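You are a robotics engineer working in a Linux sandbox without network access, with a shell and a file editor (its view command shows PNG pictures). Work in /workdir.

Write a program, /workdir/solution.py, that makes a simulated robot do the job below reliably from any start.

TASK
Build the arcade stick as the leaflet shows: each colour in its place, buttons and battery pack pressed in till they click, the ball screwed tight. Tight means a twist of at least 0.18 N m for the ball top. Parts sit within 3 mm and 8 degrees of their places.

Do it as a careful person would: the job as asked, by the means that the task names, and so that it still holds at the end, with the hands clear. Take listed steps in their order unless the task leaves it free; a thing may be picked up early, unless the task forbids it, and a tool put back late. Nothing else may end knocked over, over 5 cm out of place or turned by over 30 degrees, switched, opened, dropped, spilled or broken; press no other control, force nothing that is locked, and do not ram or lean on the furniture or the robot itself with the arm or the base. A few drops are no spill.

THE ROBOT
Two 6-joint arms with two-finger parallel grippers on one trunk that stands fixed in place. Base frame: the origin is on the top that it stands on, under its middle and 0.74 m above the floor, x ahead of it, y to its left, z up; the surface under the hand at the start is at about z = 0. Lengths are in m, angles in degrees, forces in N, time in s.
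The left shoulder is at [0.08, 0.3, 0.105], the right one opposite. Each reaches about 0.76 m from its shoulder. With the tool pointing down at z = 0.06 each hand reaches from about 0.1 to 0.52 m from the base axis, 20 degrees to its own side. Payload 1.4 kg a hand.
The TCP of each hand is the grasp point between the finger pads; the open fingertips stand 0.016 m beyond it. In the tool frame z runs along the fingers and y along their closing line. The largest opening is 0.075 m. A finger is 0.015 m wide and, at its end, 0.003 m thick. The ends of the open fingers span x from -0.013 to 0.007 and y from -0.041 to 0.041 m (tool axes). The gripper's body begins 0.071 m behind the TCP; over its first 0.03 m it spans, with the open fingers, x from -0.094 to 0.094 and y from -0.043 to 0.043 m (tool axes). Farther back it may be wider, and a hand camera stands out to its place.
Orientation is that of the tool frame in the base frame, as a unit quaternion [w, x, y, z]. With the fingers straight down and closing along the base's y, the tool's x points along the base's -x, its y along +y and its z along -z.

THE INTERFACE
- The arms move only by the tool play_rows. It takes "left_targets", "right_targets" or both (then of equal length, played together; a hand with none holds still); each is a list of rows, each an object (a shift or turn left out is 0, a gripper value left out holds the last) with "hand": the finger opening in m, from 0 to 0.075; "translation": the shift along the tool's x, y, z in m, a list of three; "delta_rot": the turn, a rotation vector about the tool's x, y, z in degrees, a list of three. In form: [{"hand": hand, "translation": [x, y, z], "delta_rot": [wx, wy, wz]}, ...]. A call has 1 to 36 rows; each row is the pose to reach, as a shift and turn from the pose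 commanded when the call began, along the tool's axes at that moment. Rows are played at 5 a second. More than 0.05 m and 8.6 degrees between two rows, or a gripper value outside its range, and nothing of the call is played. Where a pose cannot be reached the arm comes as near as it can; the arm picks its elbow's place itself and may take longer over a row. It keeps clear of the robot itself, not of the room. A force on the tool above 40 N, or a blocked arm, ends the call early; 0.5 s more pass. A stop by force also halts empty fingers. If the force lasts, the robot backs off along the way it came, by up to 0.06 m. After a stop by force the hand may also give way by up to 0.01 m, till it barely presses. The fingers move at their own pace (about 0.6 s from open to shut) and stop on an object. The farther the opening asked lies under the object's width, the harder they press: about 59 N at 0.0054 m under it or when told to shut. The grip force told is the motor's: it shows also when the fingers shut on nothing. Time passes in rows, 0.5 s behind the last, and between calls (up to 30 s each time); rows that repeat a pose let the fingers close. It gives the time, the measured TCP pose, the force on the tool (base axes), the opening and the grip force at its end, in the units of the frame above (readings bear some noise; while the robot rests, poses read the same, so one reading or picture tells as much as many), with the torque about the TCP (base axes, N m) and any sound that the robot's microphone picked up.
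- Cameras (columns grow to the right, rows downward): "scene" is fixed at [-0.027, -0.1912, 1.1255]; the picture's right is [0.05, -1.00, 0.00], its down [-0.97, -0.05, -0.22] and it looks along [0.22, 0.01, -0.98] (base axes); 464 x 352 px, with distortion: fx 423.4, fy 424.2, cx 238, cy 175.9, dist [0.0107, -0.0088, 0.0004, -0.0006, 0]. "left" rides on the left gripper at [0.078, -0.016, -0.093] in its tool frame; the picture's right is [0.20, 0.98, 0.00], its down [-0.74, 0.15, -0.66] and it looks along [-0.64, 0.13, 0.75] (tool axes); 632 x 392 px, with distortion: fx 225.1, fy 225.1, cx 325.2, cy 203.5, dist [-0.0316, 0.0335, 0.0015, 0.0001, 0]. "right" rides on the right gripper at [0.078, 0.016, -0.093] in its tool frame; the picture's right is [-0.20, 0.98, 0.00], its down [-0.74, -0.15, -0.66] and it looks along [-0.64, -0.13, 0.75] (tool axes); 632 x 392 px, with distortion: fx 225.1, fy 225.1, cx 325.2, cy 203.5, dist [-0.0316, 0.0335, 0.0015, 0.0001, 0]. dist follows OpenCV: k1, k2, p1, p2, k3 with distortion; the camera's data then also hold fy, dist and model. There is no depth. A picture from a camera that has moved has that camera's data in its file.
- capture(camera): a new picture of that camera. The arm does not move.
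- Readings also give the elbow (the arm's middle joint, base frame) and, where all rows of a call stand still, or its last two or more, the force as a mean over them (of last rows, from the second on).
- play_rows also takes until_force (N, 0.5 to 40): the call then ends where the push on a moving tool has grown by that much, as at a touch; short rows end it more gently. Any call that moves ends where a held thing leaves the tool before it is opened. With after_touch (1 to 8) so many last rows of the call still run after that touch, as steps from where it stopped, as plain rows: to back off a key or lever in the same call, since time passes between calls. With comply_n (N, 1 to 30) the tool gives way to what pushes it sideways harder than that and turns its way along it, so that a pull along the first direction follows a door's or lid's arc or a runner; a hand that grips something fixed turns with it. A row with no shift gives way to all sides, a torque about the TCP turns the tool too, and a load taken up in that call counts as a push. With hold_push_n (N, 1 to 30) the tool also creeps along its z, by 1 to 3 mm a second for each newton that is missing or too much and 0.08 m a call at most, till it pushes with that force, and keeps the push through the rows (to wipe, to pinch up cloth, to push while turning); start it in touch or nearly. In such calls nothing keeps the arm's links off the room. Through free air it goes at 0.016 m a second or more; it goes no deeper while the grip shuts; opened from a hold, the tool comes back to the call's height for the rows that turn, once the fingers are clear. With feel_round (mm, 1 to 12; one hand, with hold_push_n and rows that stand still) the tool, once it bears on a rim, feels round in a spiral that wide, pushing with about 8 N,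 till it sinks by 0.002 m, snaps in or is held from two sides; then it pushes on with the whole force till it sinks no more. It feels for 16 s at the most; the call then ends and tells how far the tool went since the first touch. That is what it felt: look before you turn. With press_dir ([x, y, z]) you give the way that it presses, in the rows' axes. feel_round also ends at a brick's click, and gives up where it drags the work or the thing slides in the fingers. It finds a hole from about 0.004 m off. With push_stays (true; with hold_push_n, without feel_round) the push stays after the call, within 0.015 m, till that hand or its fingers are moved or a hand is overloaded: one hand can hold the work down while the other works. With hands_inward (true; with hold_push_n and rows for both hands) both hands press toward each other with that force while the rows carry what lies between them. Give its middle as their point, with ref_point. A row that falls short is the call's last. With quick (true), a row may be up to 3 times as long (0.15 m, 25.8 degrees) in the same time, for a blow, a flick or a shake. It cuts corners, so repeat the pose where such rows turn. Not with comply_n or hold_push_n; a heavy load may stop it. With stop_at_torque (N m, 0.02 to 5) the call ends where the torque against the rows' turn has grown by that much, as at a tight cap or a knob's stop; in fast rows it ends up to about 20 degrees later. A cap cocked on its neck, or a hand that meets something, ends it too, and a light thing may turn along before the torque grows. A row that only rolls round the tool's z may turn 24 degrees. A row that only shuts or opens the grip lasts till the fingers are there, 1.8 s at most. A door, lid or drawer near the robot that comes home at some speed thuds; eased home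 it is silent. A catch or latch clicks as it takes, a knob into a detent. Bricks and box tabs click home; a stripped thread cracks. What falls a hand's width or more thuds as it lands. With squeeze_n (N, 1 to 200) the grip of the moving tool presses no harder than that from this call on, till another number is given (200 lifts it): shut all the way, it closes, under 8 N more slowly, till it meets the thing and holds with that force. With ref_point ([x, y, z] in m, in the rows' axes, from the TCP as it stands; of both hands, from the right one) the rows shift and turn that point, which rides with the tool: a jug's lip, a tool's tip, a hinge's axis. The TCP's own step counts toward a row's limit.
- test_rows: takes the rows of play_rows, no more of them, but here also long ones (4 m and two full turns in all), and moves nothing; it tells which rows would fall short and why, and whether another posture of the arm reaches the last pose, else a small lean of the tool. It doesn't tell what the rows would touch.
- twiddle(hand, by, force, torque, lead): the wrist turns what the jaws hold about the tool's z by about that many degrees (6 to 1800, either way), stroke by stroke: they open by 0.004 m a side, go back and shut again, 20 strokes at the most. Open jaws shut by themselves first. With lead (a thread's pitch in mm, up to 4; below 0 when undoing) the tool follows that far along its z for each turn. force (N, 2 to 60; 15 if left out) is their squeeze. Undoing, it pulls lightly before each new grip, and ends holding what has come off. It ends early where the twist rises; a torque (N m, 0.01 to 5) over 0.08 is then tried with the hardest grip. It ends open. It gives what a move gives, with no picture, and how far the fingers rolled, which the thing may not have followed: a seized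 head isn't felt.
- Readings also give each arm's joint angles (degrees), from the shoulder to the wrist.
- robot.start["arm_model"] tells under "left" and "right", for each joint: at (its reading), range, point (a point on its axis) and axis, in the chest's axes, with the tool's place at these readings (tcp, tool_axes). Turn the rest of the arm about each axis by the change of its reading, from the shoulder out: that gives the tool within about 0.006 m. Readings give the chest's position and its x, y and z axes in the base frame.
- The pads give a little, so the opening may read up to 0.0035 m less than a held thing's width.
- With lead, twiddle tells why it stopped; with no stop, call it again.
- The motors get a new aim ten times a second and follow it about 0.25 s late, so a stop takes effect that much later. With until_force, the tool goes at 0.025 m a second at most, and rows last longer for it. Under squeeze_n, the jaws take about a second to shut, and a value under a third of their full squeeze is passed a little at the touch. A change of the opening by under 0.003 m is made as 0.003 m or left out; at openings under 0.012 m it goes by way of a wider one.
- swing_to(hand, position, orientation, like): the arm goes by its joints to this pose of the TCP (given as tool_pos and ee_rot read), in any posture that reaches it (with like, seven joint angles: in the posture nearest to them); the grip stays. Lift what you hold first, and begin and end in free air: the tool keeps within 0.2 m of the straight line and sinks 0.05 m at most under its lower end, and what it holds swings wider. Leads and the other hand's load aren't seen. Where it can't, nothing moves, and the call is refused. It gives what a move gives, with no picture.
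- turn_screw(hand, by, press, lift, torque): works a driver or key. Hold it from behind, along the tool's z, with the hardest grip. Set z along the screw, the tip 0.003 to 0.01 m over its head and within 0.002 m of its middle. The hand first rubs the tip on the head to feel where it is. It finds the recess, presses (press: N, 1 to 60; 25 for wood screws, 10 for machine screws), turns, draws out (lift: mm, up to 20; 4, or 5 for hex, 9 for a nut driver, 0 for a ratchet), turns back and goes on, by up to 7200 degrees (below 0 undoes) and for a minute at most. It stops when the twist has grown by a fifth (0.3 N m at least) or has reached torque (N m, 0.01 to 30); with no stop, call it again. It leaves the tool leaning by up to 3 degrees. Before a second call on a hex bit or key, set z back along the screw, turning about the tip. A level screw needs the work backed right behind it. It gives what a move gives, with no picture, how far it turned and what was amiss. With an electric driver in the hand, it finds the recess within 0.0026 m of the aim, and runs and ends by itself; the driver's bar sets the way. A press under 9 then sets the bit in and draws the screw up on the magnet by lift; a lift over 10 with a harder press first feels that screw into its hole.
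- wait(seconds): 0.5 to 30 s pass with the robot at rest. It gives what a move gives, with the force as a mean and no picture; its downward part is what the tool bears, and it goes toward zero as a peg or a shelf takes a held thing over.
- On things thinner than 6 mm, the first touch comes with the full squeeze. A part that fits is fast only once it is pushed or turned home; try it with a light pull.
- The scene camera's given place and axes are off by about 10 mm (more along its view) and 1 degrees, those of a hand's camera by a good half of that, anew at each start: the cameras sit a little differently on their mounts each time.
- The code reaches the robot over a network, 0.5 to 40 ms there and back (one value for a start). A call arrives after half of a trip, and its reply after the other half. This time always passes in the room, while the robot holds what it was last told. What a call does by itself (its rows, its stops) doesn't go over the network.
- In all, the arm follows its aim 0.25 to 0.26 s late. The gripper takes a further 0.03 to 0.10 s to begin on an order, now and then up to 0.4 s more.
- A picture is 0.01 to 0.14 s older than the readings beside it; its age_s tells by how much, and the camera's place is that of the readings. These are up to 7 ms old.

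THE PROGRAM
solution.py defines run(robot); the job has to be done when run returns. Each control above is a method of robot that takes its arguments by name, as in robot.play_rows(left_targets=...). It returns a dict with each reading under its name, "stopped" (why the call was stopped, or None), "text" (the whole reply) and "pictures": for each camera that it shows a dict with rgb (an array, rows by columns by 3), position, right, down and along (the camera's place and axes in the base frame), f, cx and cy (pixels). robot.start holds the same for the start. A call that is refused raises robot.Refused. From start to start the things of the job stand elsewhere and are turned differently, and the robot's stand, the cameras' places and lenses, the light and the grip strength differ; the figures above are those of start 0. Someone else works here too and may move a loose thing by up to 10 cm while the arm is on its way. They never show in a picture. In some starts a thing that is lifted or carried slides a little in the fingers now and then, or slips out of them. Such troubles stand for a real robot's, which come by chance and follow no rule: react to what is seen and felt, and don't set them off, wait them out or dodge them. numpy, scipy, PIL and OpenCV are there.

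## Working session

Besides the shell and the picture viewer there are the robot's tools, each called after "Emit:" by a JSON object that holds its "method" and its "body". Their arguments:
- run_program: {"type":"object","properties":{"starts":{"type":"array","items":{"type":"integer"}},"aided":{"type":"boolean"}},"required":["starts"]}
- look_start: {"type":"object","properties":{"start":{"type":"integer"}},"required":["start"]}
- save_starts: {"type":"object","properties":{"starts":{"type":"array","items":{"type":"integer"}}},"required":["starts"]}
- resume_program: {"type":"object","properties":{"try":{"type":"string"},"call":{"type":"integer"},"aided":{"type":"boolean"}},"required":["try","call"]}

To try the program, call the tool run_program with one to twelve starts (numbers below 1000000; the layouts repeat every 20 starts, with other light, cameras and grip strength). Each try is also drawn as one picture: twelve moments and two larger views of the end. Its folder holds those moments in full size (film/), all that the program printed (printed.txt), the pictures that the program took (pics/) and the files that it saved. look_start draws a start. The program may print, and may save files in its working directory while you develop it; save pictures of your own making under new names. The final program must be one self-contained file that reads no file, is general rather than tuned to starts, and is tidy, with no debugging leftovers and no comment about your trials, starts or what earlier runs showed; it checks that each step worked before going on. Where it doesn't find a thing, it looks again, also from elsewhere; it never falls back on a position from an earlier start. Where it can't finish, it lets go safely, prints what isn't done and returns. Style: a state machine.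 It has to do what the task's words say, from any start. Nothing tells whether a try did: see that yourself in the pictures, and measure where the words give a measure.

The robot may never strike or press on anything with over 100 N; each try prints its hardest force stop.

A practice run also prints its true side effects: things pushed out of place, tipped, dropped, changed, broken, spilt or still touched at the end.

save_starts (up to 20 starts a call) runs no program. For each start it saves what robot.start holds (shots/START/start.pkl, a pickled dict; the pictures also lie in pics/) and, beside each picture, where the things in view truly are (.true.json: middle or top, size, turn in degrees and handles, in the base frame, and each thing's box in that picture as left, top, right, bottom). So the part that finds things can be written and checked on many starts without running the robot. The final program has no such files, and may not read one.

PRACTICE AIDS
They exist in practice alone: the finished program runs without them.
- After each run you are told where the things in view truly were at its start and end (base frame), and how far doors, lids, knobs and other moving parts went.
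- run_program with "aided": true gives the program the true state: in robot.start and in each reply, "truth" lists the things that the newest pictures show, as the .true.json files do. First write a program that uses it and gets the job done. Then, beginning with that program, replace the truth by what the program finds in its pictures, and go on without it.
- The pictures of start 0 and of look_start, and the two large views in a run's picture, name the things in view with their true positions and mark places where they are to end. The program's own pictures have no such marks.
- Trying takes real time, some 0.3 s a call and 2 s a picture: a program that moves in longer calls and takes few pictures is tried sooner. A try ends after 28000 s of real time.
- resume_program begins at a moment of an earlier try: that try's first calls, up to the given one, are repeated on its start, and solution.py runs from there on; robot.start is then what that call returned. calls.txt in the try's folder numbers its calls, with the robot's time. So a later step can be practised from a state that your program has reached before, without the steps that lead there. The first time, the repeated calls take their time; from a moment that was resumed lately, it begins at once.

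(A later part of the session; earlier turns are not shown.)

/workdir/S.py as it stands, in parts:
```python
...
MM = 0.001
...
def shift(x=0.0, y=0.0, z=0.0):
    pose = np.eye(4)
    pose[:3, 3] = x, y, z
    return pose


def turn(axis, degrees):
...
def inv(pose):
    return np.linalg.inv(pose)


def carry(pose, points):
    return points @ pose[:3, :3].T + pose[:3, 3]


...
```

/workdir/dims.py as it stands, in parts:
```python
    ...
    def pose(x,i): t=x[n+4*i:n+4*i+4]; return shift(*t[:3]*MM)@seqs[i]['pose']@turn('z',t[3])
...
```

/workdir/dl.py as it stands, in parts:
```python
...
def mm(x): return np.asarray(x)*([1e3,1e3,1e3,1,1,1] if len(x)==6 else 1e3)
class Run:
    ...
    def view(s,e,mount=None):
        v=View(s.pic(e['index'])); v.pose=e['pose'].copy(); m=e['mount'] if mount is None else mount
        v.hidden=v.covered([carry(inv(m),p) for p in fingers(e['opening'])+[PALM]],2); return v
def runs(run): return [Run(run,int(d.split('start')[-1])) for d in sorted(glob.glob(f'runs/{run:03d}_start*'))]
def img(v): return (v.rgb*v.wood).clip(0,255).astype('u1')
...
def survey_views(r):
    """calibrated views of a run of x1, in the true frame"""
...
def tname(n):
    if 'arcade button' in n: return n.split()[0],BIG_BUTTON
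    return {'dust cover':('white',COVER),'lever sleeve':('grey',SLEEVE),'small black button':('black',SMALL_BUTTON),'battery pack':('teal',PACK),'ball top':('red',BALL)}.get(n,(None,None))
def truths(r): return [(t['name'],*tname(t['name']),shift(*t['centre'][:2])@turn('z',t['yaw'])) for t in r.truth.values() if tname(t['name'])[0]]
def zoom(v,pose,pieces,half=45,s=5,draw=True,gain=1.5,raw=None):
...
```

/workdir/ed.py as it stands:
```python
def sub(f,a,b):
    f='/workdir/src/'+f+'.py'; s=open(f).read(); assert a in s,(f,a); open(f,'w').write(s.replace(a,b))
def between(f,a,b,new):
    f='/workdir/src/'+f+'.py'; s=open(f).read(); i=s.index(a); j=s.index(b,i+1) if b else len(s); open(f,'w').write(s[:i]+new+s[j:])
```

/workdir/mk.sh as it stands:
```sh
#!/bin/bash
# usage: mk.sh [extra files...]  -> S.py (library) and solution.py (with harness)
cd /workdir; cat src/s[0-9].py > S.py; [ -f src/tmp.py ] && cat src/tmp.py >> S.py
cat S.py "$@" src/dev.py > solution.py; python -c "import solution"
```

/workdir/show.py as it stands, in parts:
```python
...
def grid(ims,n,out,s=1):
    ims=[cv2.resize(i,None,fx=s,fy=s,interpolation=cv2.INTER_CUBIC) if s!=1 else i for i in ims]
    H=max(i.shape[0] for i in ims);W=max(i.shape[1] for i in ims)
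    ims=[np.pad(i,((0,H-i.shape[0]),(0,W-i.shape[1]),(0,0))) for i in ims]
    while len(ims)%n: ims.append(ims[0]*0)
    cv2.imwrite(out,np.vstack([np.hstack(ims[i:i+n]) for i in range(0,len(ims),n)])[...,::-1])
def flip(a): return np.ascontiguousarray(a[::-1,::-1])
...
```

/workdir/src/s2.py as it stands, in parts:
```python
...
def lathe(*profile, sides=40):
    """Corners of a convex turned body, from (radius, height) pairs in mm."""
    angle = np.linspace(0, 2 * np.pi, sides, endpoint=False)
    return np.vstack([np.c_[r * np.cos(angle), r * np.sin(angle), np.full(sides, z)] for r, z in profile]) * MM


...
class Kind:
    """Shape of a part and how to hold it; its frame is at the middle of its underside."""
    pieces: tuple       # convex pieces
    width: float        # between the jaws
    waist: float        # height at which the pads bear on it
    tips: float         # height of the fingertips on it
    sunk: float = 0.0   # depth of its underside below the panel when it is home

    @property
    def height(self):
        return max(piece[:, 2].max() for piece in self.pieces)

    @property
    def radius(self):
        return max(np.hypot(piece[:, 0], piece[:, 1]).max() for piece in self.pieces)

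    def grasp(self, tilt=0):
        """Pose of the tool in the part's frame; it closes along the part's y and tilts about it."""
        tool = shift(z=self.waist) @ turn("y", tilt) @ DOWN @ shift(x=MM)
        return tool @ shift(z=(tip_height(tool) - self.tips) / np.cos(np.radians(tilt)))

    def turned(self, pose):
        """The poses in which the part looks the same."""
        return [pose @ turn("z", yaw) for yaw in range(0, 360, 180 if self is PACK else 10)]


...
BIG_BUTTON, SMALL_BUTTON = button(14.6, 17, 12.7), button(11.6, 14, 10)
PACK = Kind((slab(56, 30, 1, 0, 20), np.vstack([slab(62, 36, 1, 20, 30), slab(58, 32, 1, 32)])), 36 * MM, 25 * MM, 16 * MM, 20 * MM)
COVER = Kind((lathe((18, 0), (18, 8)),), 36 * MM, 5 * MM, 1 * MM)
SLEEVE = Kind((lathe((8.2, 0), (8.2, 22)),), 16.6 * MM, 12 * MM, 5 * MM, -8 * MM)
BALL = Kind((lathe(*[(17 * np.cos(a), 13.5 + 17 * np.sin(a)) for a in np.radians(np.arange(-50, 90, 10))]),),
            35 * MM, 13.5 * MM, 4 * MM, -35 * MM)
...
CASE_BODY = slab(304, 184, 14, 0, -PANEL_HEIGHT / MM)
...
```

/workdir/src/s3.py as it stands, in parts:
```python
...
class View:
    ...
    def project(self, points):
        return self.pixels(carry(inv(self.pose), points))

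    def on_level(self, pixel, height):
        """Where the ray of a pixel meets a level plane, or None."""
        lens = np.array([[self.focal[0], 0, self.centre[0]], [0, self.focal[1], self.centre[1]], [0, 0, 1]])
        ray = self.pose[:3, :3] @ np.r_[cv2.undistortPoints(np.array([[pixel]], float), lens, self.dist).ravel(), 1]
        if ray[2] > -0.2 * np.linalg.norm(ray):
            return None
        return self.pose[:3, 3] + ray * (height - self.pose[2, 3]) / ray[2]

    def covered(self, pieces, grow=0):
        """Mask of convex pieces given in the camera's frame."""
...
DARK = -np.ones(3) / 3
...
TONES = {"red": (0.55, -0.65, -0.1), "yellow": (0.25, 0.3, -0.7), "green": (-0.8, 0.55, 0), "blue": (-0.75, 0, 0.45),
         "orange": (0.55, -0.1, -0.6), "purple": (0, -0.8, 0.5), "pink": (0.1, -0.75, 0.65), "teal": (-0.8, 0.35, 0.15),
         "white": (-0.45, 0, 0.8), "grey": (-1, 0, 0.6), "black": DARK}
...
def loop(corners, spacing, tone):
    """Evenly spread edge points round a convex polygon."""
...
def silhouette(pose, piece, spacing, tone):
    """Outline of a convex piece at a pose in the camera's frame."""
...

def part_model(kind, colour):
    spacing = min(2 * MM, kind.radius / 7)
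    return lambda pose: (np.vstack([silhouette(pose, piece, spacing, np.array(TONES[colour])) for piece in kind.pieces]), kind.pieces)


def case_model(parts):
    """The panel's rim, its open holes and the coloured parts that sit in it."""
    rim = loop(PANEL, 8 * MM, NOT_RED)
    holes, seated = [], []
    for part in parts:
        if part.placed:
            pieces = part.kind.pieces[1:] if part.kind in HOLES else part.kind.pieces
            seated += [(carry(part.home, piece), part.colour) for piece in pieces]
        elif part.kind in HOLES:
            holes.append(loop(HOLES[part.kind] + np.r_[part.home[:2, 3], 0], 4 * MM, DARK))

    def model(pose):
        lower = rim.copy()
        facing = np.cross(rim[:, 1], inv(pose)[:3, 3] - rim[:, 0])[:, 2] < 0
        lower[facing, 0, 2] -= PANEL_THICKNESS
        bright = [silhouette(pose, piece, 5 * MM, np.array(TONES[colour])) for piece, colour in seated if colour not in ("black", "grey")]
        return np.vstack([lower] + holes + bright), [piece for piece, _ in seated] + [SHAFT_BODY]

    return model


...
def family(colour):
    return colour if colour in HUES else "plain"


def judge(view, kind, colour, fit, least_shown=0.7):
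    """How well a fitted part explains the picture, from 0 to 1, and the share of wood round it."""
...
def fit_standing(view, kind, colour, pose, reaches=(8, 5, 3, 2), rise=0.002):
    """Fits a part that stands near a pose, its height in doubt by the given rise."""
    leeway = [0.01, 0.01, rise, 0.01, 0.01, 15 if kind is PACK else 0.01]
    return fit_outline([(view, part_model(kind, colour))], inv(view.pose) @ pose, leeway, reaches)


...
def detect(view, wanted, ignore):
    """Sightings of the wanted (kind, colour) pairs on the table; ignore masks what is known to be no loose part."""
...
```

```bash
cd /workdir; sed -n '/THINK blue/,$p' runs/012_start10/out.txt | cut -c1-220; echo ======; sed -n '/THINK blue/,$p' runs/012_start1/out.txt | cut -c1-220; echo =====; sed -n '/THINK yellow/,$p' runs/012_start13/out.txt | cut -c1-220; echo; sed -n '/THINK white button 312/,/THINK white button 364/p' runs/012_start0/out.txt | cut -c1-200;  sed -n '/THINK pink/,$p' runs/012_start0/out.txt | cut -c1-200; cat dl.py show.py
```

```text
THINK blue button 177
  plan right tilt -30 costs 0.3 0.6 yaws 50 64
APPROACH  186
!! FAILED no clear way
RECOVER  191
END calls 191 pics 41 real 283 sim 270.2
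======
THINK blue button 232
  plan right tilt 0 costs 0.5 2.7 yaws 120 -90
APPROACH  234
!! FAILED no clear way
RECOVER  234
END calls 234 pics 64 real 381 sim 414.4
=====
THINK yellow button 91
  plan right tilt 0 costs 8.1 2.3 yaws -20 93
APPROACH  93
!! FAILED no clear way
RECOVER  98
END calls 98 pics 25 real 171 sim 145.6

THINK white button 312
  plan right tilt 0 costs 0.6 19.6 yaws 20 -89
APPROACH  314
   locate [0.47 0.18 0.12] [41, 21, 17] [-1.39 -3.21 -0.01]
STRADDLE  317
   locate [0.38 0.14 0.42] [32, 12, 36] [-3.54 -1.96 -0.02]
   table -0.2 push 9.3
TAKE  322
   locate [0.3  0.19 0.2 ] [23, 12, 16] [ 0.65 -0.4  -0.01]
!! FAILED gone from between the fingers
RETREAT  326
THINK white button 327
  plan right tilt 0 costs 0.6 19.6 yaws 10 -89
APPROACH  329
!! FAILED not where it was
THINK white button 332
SEARCH  332
THINK white button 335
  plan right tilt 0 costs 0.6 19.6 yaws 10 -89
APPROACH  337
   locate [0.43 0.21 0.19] [38, 18, 28] [-2.31 -1.42 -0.02]
STRADDLE  340
   locate [0.47 0.19 0.39] [39, 16, 32] [-2.11  0.79 -0.02]
   table -0.3 push 7.7
TAKE  343
   locate [0.22 0.28 0.32] [17, 20, 24] [-1.86  0.76 -0.01]
!! FAILED gone from between the fingers
RETREAT  347
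THINK white button 348
  plan right tilt 0 costs 0.6 19.6 yaws 10 -89
APPROACH  350
   locate [0.44 0.13 0.13] [38, 18, 15] [ 0.1   0.14 -0.01]
STRADDLE  353
   locate [0.49 0.   0.46] [42, 9, 40] [-2.8   0.45 -0.02]
   table -0.3 push 9.1
TAKE  358
   locate [0.36 0.   0.21] [27, 9, 16] [ 0.33  0.19 -0.  ]
   take [-0.31  0.5  -0.31 -0.13  0.21  0.13] opening 0.0
!! FAILED not the width of the part
RETREAT  363
THINK white button 364
THINK pink button 454
  plan right tilt 0 costs 0.3 11.7 yaws -110 -139
APPROACH  456
   locate [0.73 0.36 0.11] [68, 31, 14] [-2.3 -0.4  0. ]
STRADDLE  460
   locate [0.61 0.18 0.49] [51, 15, 42] [-1.43  0.04  0.  ]
   table 3.4 push 14.7
TAKE  464
   locate [0.57 0.21 0.49] [44, 14, 38] [ 1.86  2.76 -0.  ]
   take [ 0.28  1.17  0.57 -0.03  0.13 -0.14] opening 32.5
BRING  473
   [475 play_rows] heard: thud / stopped in row 6 (right hand): the held thing left the tool; the commanded pose is now the measured one
!! FAILED stopped in row 6 (right hand): the held thing left the tool; the commanded pose is now the measured one
RECOVER  476
END calls 476 pics 107 real 488 sim 526.9
from S import *
from show import *
import glob
np.set_printoptions(suppress=True,linewidth=220,precision=2)
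def mm(x): return np.asarray(x)*([1e3,1e3,1e3,1,1,1] if len(x)==6 else 1e3)
class Run:
    def __init__(s,run,st):
        s.dir=f'runs/{run:03d}_start{st}'; s.L=pickle.load(open(s.dir+'/log.pkl','rb')); s.st=st
        s.caps=[e for e in s.L if e['call']=='capture']; s.files=sorted(f for f in glob.glob(s.dir+'/pics/*.png') if not f.split('/')[-1].startswith('000'))
        s.looks=[e for e in s.L if e['call']=='look']; s.truth={}
        for e in s.caps:
            for t in e['r'].get('truth') or []: s.truth[(t['name'],)+((tuple(np.round(t['centre'][:2],2)),) if 'small' in t['name'] else ())]=t
    def pic(s,index):
        e=s.caps[index-1]; p=dict(e['r']['pictures'][e['kw']['camera']]); p['rgb']=cv2.imread(s.files[index-1])[...,::-1].copy(); return p
    def view(s,e,mount=None):
        v=View(s.pic(e['index'])); v.pose=e['pose'].copy(); m=e['mount'] if mount is None else mount
        v.hidden=v.covered([carry(inv(m),p) for p in fingers(e['opening'])+[PALM]],2); return v
def runs(run): return [Run(run,int(d.split('start')[-1])) for d in sorted(glob.glob(f'runs/{run:03d}_start*'))]
def img(v): return (v.rgb*v.wood).clip(0,255).astype('u1')
class FakeRobot:
    def __init__(s,st): s.start=pickle.load(open(f'shots/{st%20}/start.pkl','rb'))
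def survey_views(r):
    """calibrated views of a run of x1, in the true frame"""
    c=r.truth[('arcade stick case',)]; case=shift(*c['centre'][:2],.048)@turn('z',c['yaw']); F={e['index']:e['fit'] for e in r.L if e['call']=='casefit'}; out=[]
    for h in SIDES:
        E=[e for e in r.looks if e['h']==h and e['index'] in F]; G=[e for e in E if F[e['index']]['hits']>150 and F[e['index']]['share']>.8]
        if len(G)<2: continue
        a=Arm(FakeRobot(r.st),h); a.mount=E[0]['mount']; a.calibrate([(e['q'],case@inv(F[e['index']]['pose'])) for e in G[:4]])
        for e in E:
            v=r.view(e); v.pose=a.tool_at(e['q'])@a.mount; v.h=h; v.e=e; out.append(v)
    return out,case
def tname(n):
    if 'arcade button' in n: return n.split()[0],BIG_BUTTON
    return {'dust cover':('white',COVER),'lever sleeve':('grey',SLEEVE),'small black button':('black',SMALL_BUTTON),'battery pack':('teal',PACK),'ball top':('red',BALL)}.get(n,(None,None))
def truths(r): return [(t['name'],*tname(t['name']),shift(*t['centre'][:2])@turn('z',t['yaw'])) for t in r.truth.values() if tname(t['name'])[0]]
def zoom(v,pose,pieces,half=45,s=5,draw=True,gain=1.5,raw=None):
    c=v.pixels(carry(pose,np.vstack(pieces)).mean(0)); x,y=np.round(c).astype(int).clip(0,[631,391])
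    im=(np.pad(img(v) if raw is None else raw,((half,half),(half,half),(0,0)))[y:y+2*half,x:x+2*half]/255.)**(1/gain)*255
    im=cv2.resize(im.astype('u1'),None,fx=s,fy=s,interpolation=cv2.INTER_CUBIC)
    if draw:
        _,px,_=in_picture(v,pose,np.vstack([silhouette(pose,p,.001,DARK) for p in pieces]),pieces)
        for p in px: cv2.circle(im,tuple(np.round((p-[x-half,y-half]+.5)*s-.5).astype(int)),1,(0,255,255),-1)
    return flip(im)
import cv2,numpy as np,pickle,sys
def grid(ims,n,out,s=1):
    ims=[cv2.resize(i,None,fx=s,fy=s,interpolation=cv2.INTER_CUBIC) if s!=1 else i for i in ims]
    H=max(i.shape[0] for i in ims);W=max(i.shape[1] for i in ims)
    ims=[np.pad(i,((0,H-i.shape[0]),(0,W-i.shape[1]),(0,0))) for i in ims]
    while len(ims)%n: ims.append(ims[0]*0)
    cv2.imwrite(out,np.vstack([np.hstack(ims[i:i+n]) for i in range(0,len(ims),n)])[...,::-1])
def flip(a): return np.ascontiguousarray(a[::-1,::-1])
def load(run):
    import glob
    return pickle.load(open(glob.glob(f'runs/{run:03d}_*/log.pkl')[0],'rb'))
def loads(run,st):
    return pickle.load(open(f'runs/{run:03d}_start{st}/log.pkl','rb'))
def plot(series,xr,yr,title='',size=(250,200),line=False):
    W,H=size; im=np.full((H,W,3),255,'u1'); X=lambda x:int(np.clip((x-xr[0])/(xr[1]-xr[0])*W,-5,W+5)); Y=lambda y:int(np.clip((yr[1]-y)/(yr[1]-yr[0])*H,-5,H+5))
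    step=10**np.floor(np.log10((yr[1]-yr[0])/2)); step=step/2 if (yr[1]-yr[0])/step<4 else step
    for y in np.arange(np.ceil(yr[0]/step),yr[1]/step)*step: cv2.line(im,(0,Y(y)),(W,Y(y)),(200,200,200) if abs(y)>1e-9 else (0,0,0)); cv2.putText(im,'%g'%round(y,4),(2,Y(y)),0,.3,(0,0,0))
    cv2.line(im,(X(0),0),(X(0),H),(0,0,0)); cv2.rectangle(im,(0,0),(W-1,H-1),(0,0,0)); cv2.putText(im,title,(30,12),0,.4,(0,0,0))
    for s,c in zip(series,[(0,0,255),(255,0,0),(0,160,0),(200,0,200),(0,180,180),(200,140,0)]*5):
        for i,(x,y) in enumerate(s):
            cv2.circle(im,(X(x),Y(y)),1,c,-1)
            if line and i: cv2.line(im,(X(s[i-1][0]),Y(s[i-1][1])),(X(x),Y(y)),c)
    return im
```

```bash
cd /workdir; cat > t.py <<'E'
from dl import *
for st in (10,1,13):
    r=Run(12,st)
    print('=====',st)
    for e in r.L[-14:]:
        if e['call']=='test_rows': print(e['n'],e['r']['text'][:400])
        elif e['call']=='follow': print('follow',e['who'],e['q'])
    e=[e for e in r.L if 'r' in e and 'right_joint angles' in e['r']][-1]; print(e['r']['right_joint angles'],e['r']['left_joint angles'])
r=Run(12,0)
ims=[]
for e in r.looks:
    if 312<e['n']<360:
        v=r.view(e); ims.append(flip(img(v))); print(e['n'],e['who'],[(t['name'],t['centre']) for t in e['truth'] if 'white' in t['name'] or 'cover' in t['name']])
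grid(ims[:6],2,'v/a.png')
E
python t.py
```

```text
===== 10
178 right hand would fall short: row 3, 4 (row 3: the arm would meet the other arm; short by 0.03 m and 2.0 degrees; another posture of the arm reaches the last pose)
179 right hand would fall short: row 3, 4 (row 3: the arm would meet the other arm; short by 0.031 m and 2.0 degrees; another posture of the arm reaches the last pose)
180 right hand would fall short: row 3, 4 (row 3: the arm would meet the other arm; short by 0.028 m and 1.0 degrees; another posture of the arm reaches the last pose)
181 right hand would fall short: row 3, 4 (row 3: the arm would meet the other arm; short by 0.033 m and 2.0 degrees; another posture of the arm reaches the last pose)
182 right hand would fall short: row 3, 4 (row 3: the arm would meet the other arm; short by 0.028 m and 1.0 degrees; another posture of the arm reaches the last pose)
183 right hand would fall short: row 3, 4 (row 3: the arm would meet the other arm; short by 0.033 m and 2.0 degrees; another posture of the arm reaches the last pose)
184 right hand would fall short: row 3, 4 (row 3: the arm would meet the other arm; short by 0.026 m and 1.0 degrees; another posture of the arm reaches the last pose)
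185 every row is in reach
186 every row is in reach
187 right hand would fall short: row 20, 21, 22, 23, 24, 25, 26, 27 (row 20: the arm would meet the other arm; short by 0.005 m and 1.0 degrees; another posture of the arm reaches the last pose)
188 right hand would fall short: row 19, 20, 21, 22 (row 19: the arm would meet the other arm; short by 0.009 m and 1.0 degrees; another posture of the arm reaches the last pose)
189 right hand would fall short: row 19, 20, 21, 22 (row 19: the arm would meet the other arm; short by 0.006 m and 0.0 degrees; another posture of the arm reaches the last pose)
190 right hand would fall short: row 20, 21, 22, 23 (row 20: the arm would meet the other arm; short by 0.004 m and 0.0 degrees; another posture of the arm reaches the last pose)
191 right hand would fall short: row 26, 27, 28, 29 (row 26: the arm would meet the other arm; short by 0.008 m and 1.0 degrees; another posture of the arm reaches the last pose)
[47.3, 8.3, 0.0, 103.7, 68.0, 91.6, -55.9] [1.6, -45.3, 0.0, 107.3, 77.1, 91.3, 1.9]
===== 1
follow settle [ 10.56 -16.26 127.2   66.25  86.72 -88.04]
follow settle [ 10.83 -15.51 127.73  66.03  86.85 -87.88]
follow settle [ 11.28 -16.23 127.56  66.28  87.1  -87.67]
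follow touch [ 11.05 -15.54 128.86  64.03  87.06 -87.16]
follow press [ 11.13 -15.75 125.41  67.6   86.99 -87.07]
233 every row is in reach
234 every row is in reach
[11.2, -15.8, 0.0, 125.5, 67.5, 87.1, -86.9] [1.7, -45.9, 0.0, 108.6, 76.8, 90.4, 0.6]
===== 13
follow touch [50.78 28.45 79.15 68.15 90.79  4.34]
follow press [50.77 27.94 76.48 70.93 90.75  4.38]
92 every row is in reach
93 every row is in reach
94 right hand would fall short: row 23, 24, 25, 26, 27, 28 (row 23: the arm would meet the other arm; short by 0.005 m and 1.0 degrees; another posture of the arm reaches the last pose)
95 right hand would fall short: row 21 (row 21: the arm would meet the other arm; short by 0.009 m and 1.0 degrees; another posture of the arm reaches the last pose)
96 right hand would fall short: row 22 (row 22: the arm would meet the other arm; short by 0.008 m and 1.0 degrees; another posture of the arm reaches the last pose)
97 right hand would fall short: row 20 (row 20: the arm would meet the other arm; short by 0.044 m and 7.0 degrees; another posture of the arm reaches the last pose)
98 right hand would fall short: row 15, 16, 17, 18, 19, 20, 21, 22, 23, 24 (row 15: the arm would meet the robot's body; short by 0.007 m and 10.0 degrees; another posture of the arm reaches the last pose)
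[50.8, 28.0, 0.0, 76.4, 71.0, 90.8, 4.4] [1.0, -45.5, 0.0, 107.5, 77.1, 90.3, 1.1]
317 approach [('dust cover', [0.346, -0.24, 0.004]), ('white arcade button', [0.245, -0.069, 0.014])]
319 straddle [('dust cover', [0.346, -0.24, 0.004]), ('white arcade button', [0.245, -0.069, 0.014])]
326 take [('dust cover', [0.346, -0.24, 0.004]), ('white arcade button', [0.245, -0.069, 0.014])]
332 approach [('dust cover', [0.346, -0.24, 0.004]), ('white arcade button', [0.245, -0.069, 0.014])]
335 visit [('dust cover', [0.346, -0.24, 0.004]), ('white arcade button', [0.245, -0.069, 0.014])]
340 approach [('dust cover', [0.346, -0.24, 0.004]), ('white arcade button', [0.245, -0.069, 0.014])]
342 straddle [('dust cover', [0.346, -0.24, 0.004]), ('white arcade button', [0.245, -0.069, 0.014])]
347 take [('dust cover', [0.346, -0.24, 0.004]), ('white arcade button', [0.245, -0.069, 0.014])]
353 approach [('dust cover', [0.346, -0.24, 0.004]), ('white arcade button', [0.245, -0.069, 0.014])]
355 straddle [('dust cover', [0.346, -0.24, 0.004]), ('white arcade button', [0.245, -0.069, 0.014])]
```

View /workdir/v/a.png

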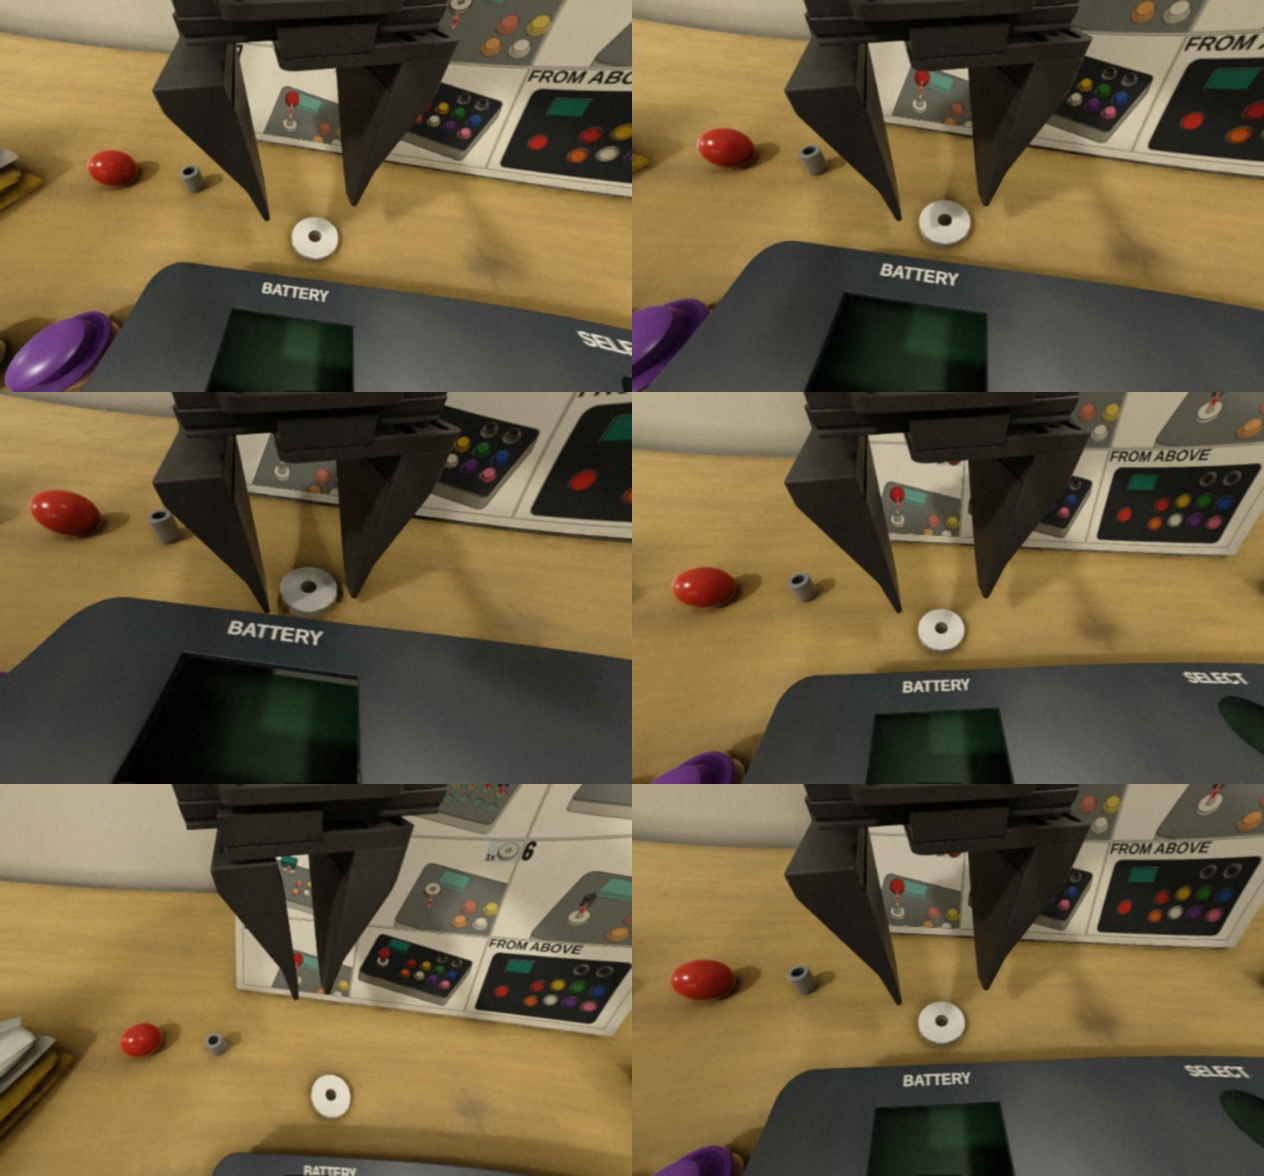

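```bash
cd /workdir; ls runs/012_start0 runs/012_start0/film; cat > t.py <<'E'
from dl import *
r=Run(12,0)
for e in r.L:
    if e.get('n',0)>=468 and 'r' in e and 'right_tool_pos' in e['r']:
        x=e['r']; print(e['n'],e['call'],x['time_s'],x['right_tool_pos'],x['right_opening'],x['right_finger_force'],x['right_ft_force'],[(t['centre'],t['tilt']) for t in x.get('truth') or [] if 'pink' in t['name']])
print(x['truth'][0])
E
python t.py; tail -5 runs/012_start0/calls.txt | cut -c1-300
```

```text
runs/012_start0:
calls.txt
film
film.png
log.pkl
out.txt
pics
printed.txt
solution.py

runs/012_start0/film:
00_0s.png
01_21s.png
02_54s.png
03_73s.png
04_95s.png
05_119s.png
06_171s.png
07_218s.png
08_276s.png
09_342s.png
10_470s.png
11_527s.png
468 play_rows 520.2 [0.0625, -0.4976, 0.0272] 0.0477 0.0 [0.4, 0.3, -0.9] [([0.074, -0.482, 0.014], 0)]
469 play_rows 521.1 [0.061, -0.4977, 0.0284] 0.0477 0.0 [0.4, 0.8, -0.7] [([0.074, -0.482, 0.014], 0)]
471 play_rows 522.1 [0.0621, -0.4941, 0.0279] 0.0477 0.2 [-1.2, -2.4, -0.6] [([0.074, -0.482, 0.014], 0)]
472 play_rows 523.2 [0.062, -0.4939, 0.0278] 0.0325 58.7 [-0.4, -2.6, 0.0] [([0.072, -0.482, 0.015], 0)]
473 play_rows 524.7 [0.0633, -0.4932, 0.0712] 0.0325 58.9 [-0.8, 0.3, -2.0] [([0.073, -0.482, 0.058], 0)]
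475 play_rows 526.2 [0.0657, -0.4877, 0.1422] 0.0 45.0 [-0.5, -2.2, 1.3] [([0.062, -0.549, 0.021], 91)]
476 swing_to 526.9 [0.0656, -0.4879, 0.1421] 0.0 45.7 [-0.7, -0.5, -0.6] [([0.065, -0.524, 0.015], 180)]
{'name': 'arcade stick case', 'centre': [0.211, -0.311, 0.044], 'size': [0.3, 0.18, 0.088], 'yaw': -89.0, 'tilt': 0, 'foot_top_z': [0.0, 0.088]}
472 523.2 s play_rows
473 524.7 s play_rows
474 524.8 s test_rows
475 526.2 s play_rows
476 526.9 s swing_to
```

```bash
cd /workdir; cat > t.py <<'E'
from dl import *
r=Run(12,1)
print([(t['name'],t['centre']) for t in r.truth.values()])
ims=[]
for e in r.looks:
    if e['who']!='visit' or e['n']>161: continue
    v=r.view(e); t=[t for t in e['truth'] if t['name'].startswith('red')]
    if not t: continue
    p=shift(*t[0]['centre'][:2]); px=v.project(p[:3,3])
    if not(0<px[0]<632 and 0<px[1]<392): continue
    f=[s for s in detect(v,{(BIG_BUTTON,'red'),(BALL,'red')},v.hidden>1)]
    print(e['n'],e['h'],t[0]['centre'],px,[('ball' if s.kind is BALL else 'btn',mm(s.pose[:3,3]).round(),round(s.score,2),round(s.margin,2)) for s in f])
    ims.append(zoom(v,inv(v.pose)@p,BIG_BUTTON.pieces,60,2))
grid(ims,5,'v/a.png')
E
python t.py; sed -n '1,/THINK red/p' runs/012_start1/out.txt | cut -c1-200
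```

```text
[('arcade stick case', [0.255, -0.221, 0.044]), ('dust cover', [0.26, 0.029, 0.004]), ('lever sleeve', [0.368, 0.018, 0.011]), ('red arcade button', [0.261, -0.442, 0.014]), ('yellow arcade button', [0.27, -0.253, 0.046]), ('green arcade button', [0.27, -0.297, 0.047]), ('blue arcade button', [0.094, -0.144, 0.014]), ('white arcade button', [0.202, 0.057, 0.014]), ('purple arcade button', [0.381, -0.128, 0.014]), ('small black button', [0.379, -0.418, 0.014]), ('small black button', [0.381, -0.495, 0.014]), ('battery pack', [0.473, -0.441, 0.016]), ('ball top', [0.395, -0.063, 0.016]), ('leaflet', [0.563, -0.133, 0.133]), ('folded white t-shirt', [0.294, 0.22, 0.031]), ('folded yellow t-shirt', [0.286, 0.212, 0.01]), ('pink arcade button', [0.167, -0.457, 0.014]), ('orange arcade button', [0.069, -0.456, 0.014])]
26 left [0.261, -0.442, 0.014] [473.12 224.57] []
29 left [0.261, -0.442, 0.014] [ 48.15 164.36] []
32 left [0.261, -0.442, 0.014] [538.23 253.54] [('ball', array([415., -86.,  -2.]), np.float64(0.0), np.float64(0.0))]
39 left [0.261, -0.442, 0.014] [ 25.22 205.21] [('ball', array([411., -84.,  -2.]), np.float64(0.98), np.float64(0.16))]
47 right [0.261, -0.442, 0.014] [103.82  66.78] [('ball', array([ 254., -418.,   -2.]), np.float64(0.41), np.float64(0.03)), ('ball', array([410., -44.,   2.]), np.float64(1.0), np.float64(0.32))]
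50 right [0.261, -0.442, 0.014] [ 38.8 135.6] [('ball', array([ 269., -452.,    0.]), np.float64(0.0), np.float64(0.0))]
53 right [0.261, -0.442, 0.014] [230.12  79.82] [('btn', array([ 275., -467.,   -2.]), np.float64(0.94), np.float64(0.1)), ('ball', array([417., -86.,  -0.]), np.float64(0.98), np.float64(0.31))]
56 right [0.261, -0.442, 0.014] [151.27 233.33] [('ball', array([414., -87.,  -2.]), np.float64(1.0), np.float64(0.03))]
67 right [0.261, -0.442, 0.014] [307.2   84.22] [('ball', array([ 272., -467.,   -1.]), np.float64(0.98), np.float64(0.05))]
70 right [0.261, -0.442, 0.014] [328.53 203.24] []
73 right [0.261, -0.442, 0.014] [124.41 117.83] [('btn', array([ 274., -467.,   -2.]), np.float64(0.95), np.float64(0.28))]
76 right [0.261, -0.442, 0.014] [248.41 285.84] [('ball', array([416., -86.,  -2.]), np.float64(1.0), np.float64(0.24))]
79 right [0.261, -0.442, 0.014] [310.73  80.8 ] [('ball', array([ 273., -468.,   -1.]), np.float64(1.0), np.float64(0.09))]
88 right [0.261, -0.442, 0.014] [247.78 288.81] [('ball', array([416., -86.,  -2.]), np.float64(1.0), np.float64(0.28))]
91 right [0.261, -0.442, 0.014] [310.12  80.68] [('ball', array([ 273., -468.,   -1.]), np.float64(0.97), np.float64(0.04))]
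100 right [0.261, -0.442, 0.014] [197.06 297.89] [('ball', array([255., 212.,  -0.]), np.float64(0.0), np.float64(0.0))]
105 right [0.261, -0.442, 0.014] [345.56 228.39] [('ball', array([ 272., -467.,    0.]), np.float64(0.0), np.float64(0.0))]
109 right [0.261, -0.442, 0.014] [185.81 242.04] []
121 right [0.261, -0.442, 0.014] [249.57 284.88] [('ball', array([417., -86.,  -2.]), np.float64(1.0), np.float64(0.25))]
124 right [0.261, -0.442, 0.014] [309.14  84.36] [('ball', array([ 272., -468.,   -1.]), np.float64(1.0), np.float64(0.07))]
133 right [0.261, -0.442, 0.014] [247.22 287.47] [('ball', array([416., -86.,  -2.]), np.float64(1.0), np.float64(0.24))]
136 right [0.261, -0.442, 0.014] [310.45  79.41] [('ball', array([ 272., -467.,   -1.]), np.float64(1.0), np.float64(0.1))]
145 right [0.261, -0.442, 0.014] [199.21 297.71] [('ball', array([254., 211.,   1.]), np.float64(0.0), np.float64(0.0))]
149 right [0.261, -0.442, 0.014] [345.78 227.25] [('ball', array([ 273., -466.,    1.]), np.float64(0.0), np.float64(0.0))]
155 right [0.261, -0.442, 0.014] [185.32 243.22] [('ball', array([415., -85.,   0.]), np.float64(0.0), np.float64(0.0))]
PREPARE  0
overview [ 271.39 -243.38] -90.0 294 0.84
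overview [ 271.6  -243.36] -90.0 305 0.83
CALIBRATE  21
overview [ 271.58 -243.34] -90.0 307 0.84
cal left 5 [ 25.49 -21.88  -1.76] [ 0.31  0.28  0.39  1.4  -0.35  0.5 ]
overview [ 271.57 -243.35] -90.0 293 0.83
cal right 4 [ 26.6  -14.53  -0.04] [-0.49 -0.05  0.17  2.59  2.65 -1.56]
SURVEY  60
CHOOSE  73
THINK red button 73
```

View /workdir/v/a.png

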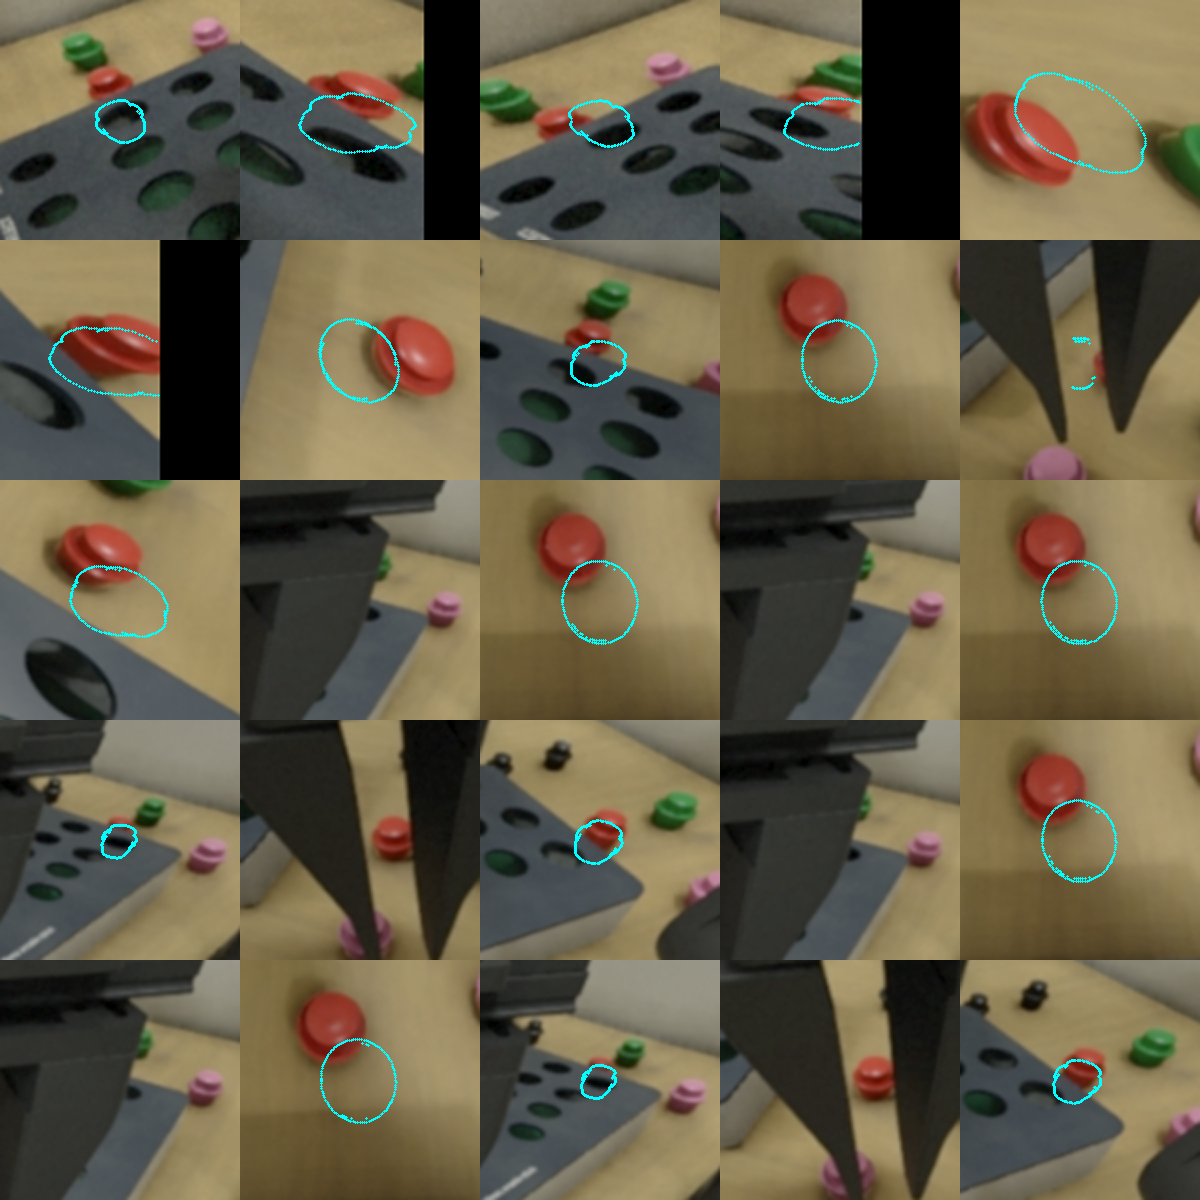

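```bash
cd /workdir; cat ed.py; cat > t.py <<'E'
from dl import *
# close-ups of all kinds
ims=[]
for r in runs(10)+runs(12)[:2]:
    for e in r.looks:
        if e['who'] in ('visit',): continue
        v=r.view(e)
        ims.append((r.st,e['who'],e['n']))
print(len(ims))
for run in (9,10,11,12):
    for r in runs(run):
        print(run,r.st,len(r.looks),set(e['who'] for e in r.looks))
E
python t.py; cat dims.py | head -60
```

```text
def sub(f,a,b):
    f='/workdir/src/'+f+'.py'; s=open(f).read(); assert a in s,(f,a); open(f,'w').write(s.replace(a,b))
def between(f,a,b,new):
    f='/workdir/src/'+f+'.py'; s=open(f).read(); i=s.index(a); j=s.index(b,i+1) if b else len(s); open(f,'w').write(s[:i]+new+s[j:])
89
9 100 23 {'experiment'}
9 103 26 {'experiment'}
9 107 21 {'experiment'}
9 109 22 {'experiment'}
9 111 26 {'experiment'}
9 117 24 {'experiment'}
10 0 0 set()
11 10 37 {'bring', 'find_camera', 'experiment', 'visit', 'pick'}
11 3 68 {'bring', 'find_camera', 'experiment', 'visit', 'pick'}
11 6 77 {'bring', 'find_camera', 'experiment', 'visit', 'pick'}
12 0 102 {'straddle', 'look_at_case', 'take', 'approach', 'find_camera', 'visit'}
12 1 61 {'straddle', 'look_at_case', 'take', 'approach', 'find_camera', 'visit'}
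12 10 38 {'straddle', 'look_at_case', 'take', 'approach', 'find_camera', 'visit'}
12 13 22 {'straddle', 'look_at_case', 'take', 'approach', 'find_camera', 'visit'}
from dl import *
def hulldist(v,pose,piece,px):
    h=v.pixels(carry(pose,piece)); h=h[cv2.convexHull(h.astype('f4'),returnPoints=False).ravel()]
    d=np.roll(h,-1,0)-h; k=np.linalg.norm(d,axis=1)>1e-3; h,d=h[k],d[k]; n=d[:,::-1]*[1,-1]/np.linalg.norm(d,axis=1)[:,None]; n*=np.sign(((h-h.mean(0))*n).sum(1))[:,None]
    return ((px[:,None]-h)*n).sum(2).max(1)
def bundle(seqs,make,p0,sig,its=(6,4,3,2,2),zsig=5):
    """seqs: list of dict(views,pose,colour)"""
    p0=np.array(p0,float); sig=np.array(sig,float); x=np.r_[p0,np.zeros(4*len(seqs))]; n=len(p0)
    def pose(x,i): t=x[n+4*i:n+4*i+4]; return shift(*t[:3]*MM)@seqs[i]['pose']@turn('z',t[3])
    for reach in its:
        pcs=make(x[:n]); M=[]
        for i,s in enumerate(seqs):
            for v in s['views']:
                P=inv(v.pose)@pose(x,i)
                for k,pc in enumerate(pcs):
                    o=silhouette(P,pc,.0015,np.array(TONES[s['colour']]))
                    if not len(o): continue
                    o,px,nr=in_picture(v,P,o,pcs)
                    if len(o):
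                        off,f=nearest_edges(v,px,nr,o[:,3],reach)
                        if f.any(): M.append((i,v,k,(px+off[:,None]*nr)[f]))
        def res(x):
            pcs=make(x[:n]); return np.concatenate([hulldist(v,inv(v.pose)@pose(x,i),pcs[k],px) for i,v,k,px in M]+[(x[:n]-p0)/sig,(x[n:].reshape(-1,4)/[10,10,zsig,5]).ravel()])
        r=least_squares(res,x,loss='soft_l1',f_scale=.15*reach,diff_step=None,x_scale=1,max_nfev=8); x=r.x
    e=res(x); print('n',len(e),'mad',np.median(abs(e)).round(3),'in',(abs(e)<.9).mean().round(2)); print(' dims',x[:n]); print(' sd',np.sqrt(np.diag(np.linalg.inv(r.jac.T@r.jac)))[:n]*.4)
    print(' z',np.array([pose(x,i)[2,3]*1e3 for i in range(len(seqs))]))
    return make(x[:n]),[pose(x,i) for i in range(len(seqs))]
def hide_case(v,case,pose):
    c=v.pose[:3,3]; p=pose[:3,3]; x=p+(c-p)*(PANEL_HEIGHT-p[2])/(c[2]-p[2])
    if (abs(carry(inv(case),x)[:2])<[.175,.115]).all(): v.hidden|=v.covered([carry(inv(v.pose)@case,slab(304,184,14,0,-46))],3)
```

```bash
cd /workdir; cat > e.py <<'E'
from ed import *
sub('s2','''    sunk: float = 0.0   # depth of its underside below the panel when it is home
''','''    sunk: float = 0.0   # depth of its underside below the panel when it is home
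    bore: float = 0.0   # radius of a hole that runs through it
''')
sub('s2','36 * MM, 5 * MM, 1 * MM)','36 * MM, 5 * MM, 1 * MM, bore=5.2 * MM)')
sub('s2','12 * MM, 5 * MM, -8 * MM)','12 * MM, 5 * MM, -8 * MM, bore=5 * MM)')
between('s3','def part_model','def case_model','''def part_model(kind, colour):
    """A part's silhouette and the mouth of its bore; of the flat cover only the face that shows."""
    spacing, tone = min(2 * MM, kind.radius / 7), np.array(TONES[colour])

    def model(pose):
        eye = inv(pose)[2, 3]
        face = (kind.height if eye > 0 else 0) / MM
        if kind is COVER:
            outlines = [loop(lathe((kind.radius / MM, face)), spacing, tone)]
        else:
            outlines = [silhouette(pose, piece, spacing, tone) for piece in kind.pieces]
        if kind.bore and abs(eye) > 0.3 * np.linalg.norm(pose[:3, 3]):
            outlines.append(loop(lathe((kind.bore / MM, face)), spacing, DARK))
        return np.vstack(outlines), kind.pieces if len(kind.pieces) > 1 else []

    return model


''')
E
python e.py; ./mk.sh; cat > ds.py <<'E'
from dl import *
import sys
def dataset(sel):
    """yield run, view (true frame approx), truths"""
    for run,st in sel:
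        r=Run(run,st)
        if run==9:
            V,case=survey_views(r); T=truths(r)
            for v in V: v.case=case; yield r,v,T
            continue
        L=[l for l in open(r.dir+'/out.txt') if l.startswith('overview')]
        if not L: continue
        x=[float(a) for a in L[-1].replace('[',' ').replace(']',' ').split()[1:4]]
        c=r.truth[('arcade stick case',)]; case=shift(*c['centre'][:2],.046)@turn('z',c['yaw']); fix=case@inv(shift(x[0]*MM,x[1]*MM,.046)@turn('z',x[2]))
        n0=int([l for l in open(r.dir+'/out.txt') if l.startswith('SURVEY')][0].split()[-1])
        for e in r.looks:
            if e['n']<n0 or e['who'] not in('visit','approach','straddle','take'): continue
            v=r.view(e); v.pose=fix@v.pose; v.e=e; v.case=case
            yield r,v,[(t['name'],*tname(t['name']),shift(*t['centre'][:2])@turn('z',t['yaw'])) for t in e['truth'] if tname(t['name'])[0] and t['centre'][2]<.02 and t['tilt']<5]
NAME={BIG_BUTTON:'btn',SMALL_BUTTON:'small',PACK:'pack',COVER:'cover',SLEEVE:'sleeve',BALL:'ball'}
SEL=[(9,s) for s in (100,103,107,109,111,117)]+[(12,s) for s in (0,1,10,13)]
E
cat > t.py <<'E'
from ds import *
import collections
H={'red':[(BIG_BUTTON,'red'),(BALL,'red')],'plain':[(BIG_BUTTON,'white'),(COVER,'white'),(SLEEVE,'grey'),(SMALL_BUTTON,'black')]}
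R=collections.defaultdict(list)
for r,v,T in dataset(SEL):
    casem=v.covered([carry(inv(v.pose)@v.case,CASE_BODY)],2)>0
    for name,col,kind,p in T:
        if family(col) not in H: continue
        P=inv(v.pose)@p
        if np.linalg.norm(P[:3,3])>.4 or P[2,3]<.03: continue
        m=v.covered([carry(P,q) for q in kind.pieces],3)>0
        if not m.any() or m[[0,-1]].any() or m[:,[0,-1]].any() or (casem|(v.hidden>0))[m].mean()>.05: continue
        c=v.project(p[:3,3]+[0,0,.55*kind.height]); row=[]
        for k,cc in H[family(col)]:
            pl=v.on_level(c,.55*k.height)
            if pl is None: break
            f=fit_standing(v,k,cc,shift(*pl[:2])); row.append(judge(v,k,cc,f)[0])
        else:
            el=np.degrees(np.arcsin(v.pose[2,3]/np.linalg.norm(P[:3,3])))
            R[col,NAME[kind]].append([np.linalg.norm(P[:3,3]),el]+row)
for k,a in R.items():
    a=np.array(a); print(k,len(a),[c+NAME[q] for q,c in H[family(k[0])]])
    for lo,hi,e0,e1 in((0,.2,0,60),(0,.2,60,90),(.2,.3,0,60),(.2,.3,60,90),(.3,.4,0,90)):
        b=a[(a[:,0]>lo)&(a[:,0]<hi)&(a[:,1]>e0)&(a[:,1]<e1)]
        if len(b): print('   ',lo,hi,e0,e1,len(b),'med',np.median(b[:,2:],0),'p10',np.percentile(b[:,2:],10,0),'wins',np.bincount(b[:,2:].argmax(1),minlength=b.shape[1]-2))
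E
time python t.py
```

```text
('white', 'btn') 47 ['whitebtn', 'whitecover', 'greysleeve', 'blacksmall']
    0 0.2 0 60 2 med [0.68 0.48 0.   0.  ] p10 [0.66 0.44 0.   0.  ] wins [2 0 0 0]
    0.2 0.3 0 60 12 med [0.73 0.65 0.   0.  ] p10 [0.62 0.48 0.   0.  ] wins [10  2  0  0]
    0.2 0.3 60 90 18 med [0.88 0.78 0.06 0.  ] p10 [0.57 0.21 0.   0.  ] wins [15  1  2  0]
    0.3 0.4 0 90 15 med [0.71 0.58 0.14 0.  ] p10 [0.68 0.56 0.   0.  ] wins [14  1  0  0]
('red', 'ball') 53 ['redbtn', 'redball']
    0.2 0.3 0 60 19 med [0.6 1. ] p10 [0.5  0.98] wins [ 0 19]
    0.2 0.3 60 90 17 med [0.91 1.  ] p10 [0.82 1.  ] wins [ 1 16]
    0.3 0.4 0 90 17 med [0.74 1.  ] p10 [0.69 0.99] wins [ 0 17]
('white', 'cover') 56 ['whitebtn', 'whitecover', 'greysleeve', 'blacksmall']
    0 0.2 0 60 16 med [0.51 0.98 0.   0.  ] p10 [0.4  0.94 0.   0.  ] wins [ 0 16  0  0]
    0 0.2 60 90 8 med [0.69 1.   0.   0.  ] p10 [0.65 1.   0.   0.  ] wins [0 8 0 0]
    0.2 0.3 0 60 5 med [0.57 1.   0.   0.  ] p10 [0.43 0.91 0.   0.  ] wins [0 5 0 0]
    0.2 0.3 60 90 19 med [0.86 0.99 0.   0.  ] p10 [0.61 0.15 0.   0.  ] wins [ 4 15  0  0]
    0.3 0.4 0 90 8 med [0.52 1.   0.   0.  ] p10 [0.43 0.98 0.   0.  ] wins [0 8 0 0]
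('grey', 'sleeve') 69 ['whitebtn', 'whitecover', 'greysleeve', 'blacksmall']
    0 0.2 0 60 1 med [0.   0.17 0.98 0.  ] p10 [0.   0.17 0.98 0.  ] wins [0 0 1 0]
    0.2 0.3 0 60 37 med [0.11 0.16 0.98 0.  ] p10 [0.08 0.11 0.94 0.  ] wins [ 0  0 37  0]
    0.2 0.3 60 90 14 med [0.1  0.13 0.92 0.  ] p10 [0.02 0.   0.3  0.  ] wins [ 1  1 12  0]
    0.3 0.4 0 90 17 med [0.19 0.23 1.   0.  ] p10 [0.13 0.13 0.92 0.  ] wins [ 0  0 17  0]
('red', 'btn') 39 ['redbtn', 'redball']
    0 0.2 0 60 7 med [0.73 0.59] p10 [0.58 0.54] wins [6 1]
    0 0.2 60 90 4 med [0.92 0.72] p10 [0.86 0.64] wins [4 0]
    0.2 0.3 0 60 2 med [0.84 0.64] p10 [0.78 0.59] wins [2 0]
    0.2 0.3 60 90 20 med [0.92 1.  ] p10 [0.   0.28] wins [ 3 17]
    0.3 0.4 0 90 6 med [0.91 0.66] p10 [0.89 0.61] wins [6 0]
('black', 'small') 89 ['whitebtn', 'whitecover', 'greysleeve', 'blacksmall']
    0 0.2 0 60 5 med [0.25 0.   0.22 0.71] p10 [0.   0.   0.   0.57] wins [0 0 0 5]
    0.2 0.3 0 60 23 med [0.   0.   0.   0.86] p10 [0.   0.   0.   0.69] wins [ 0  0  1 22]
    0.2 0.3 60 90 35 med [0.07 0.11 0.27 0.93] p10 [0.   0.   0.   0.55] wins [ 0  0  3 32]
    0.3 0.4 0 90 26 med [0.07 0.   0.31 0.88] p10 [0.   0.   0.   0.76] wins [ 0  0  0 26]
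real	0m38.547s
user	0m38.368s
sys	0m0.247s
```

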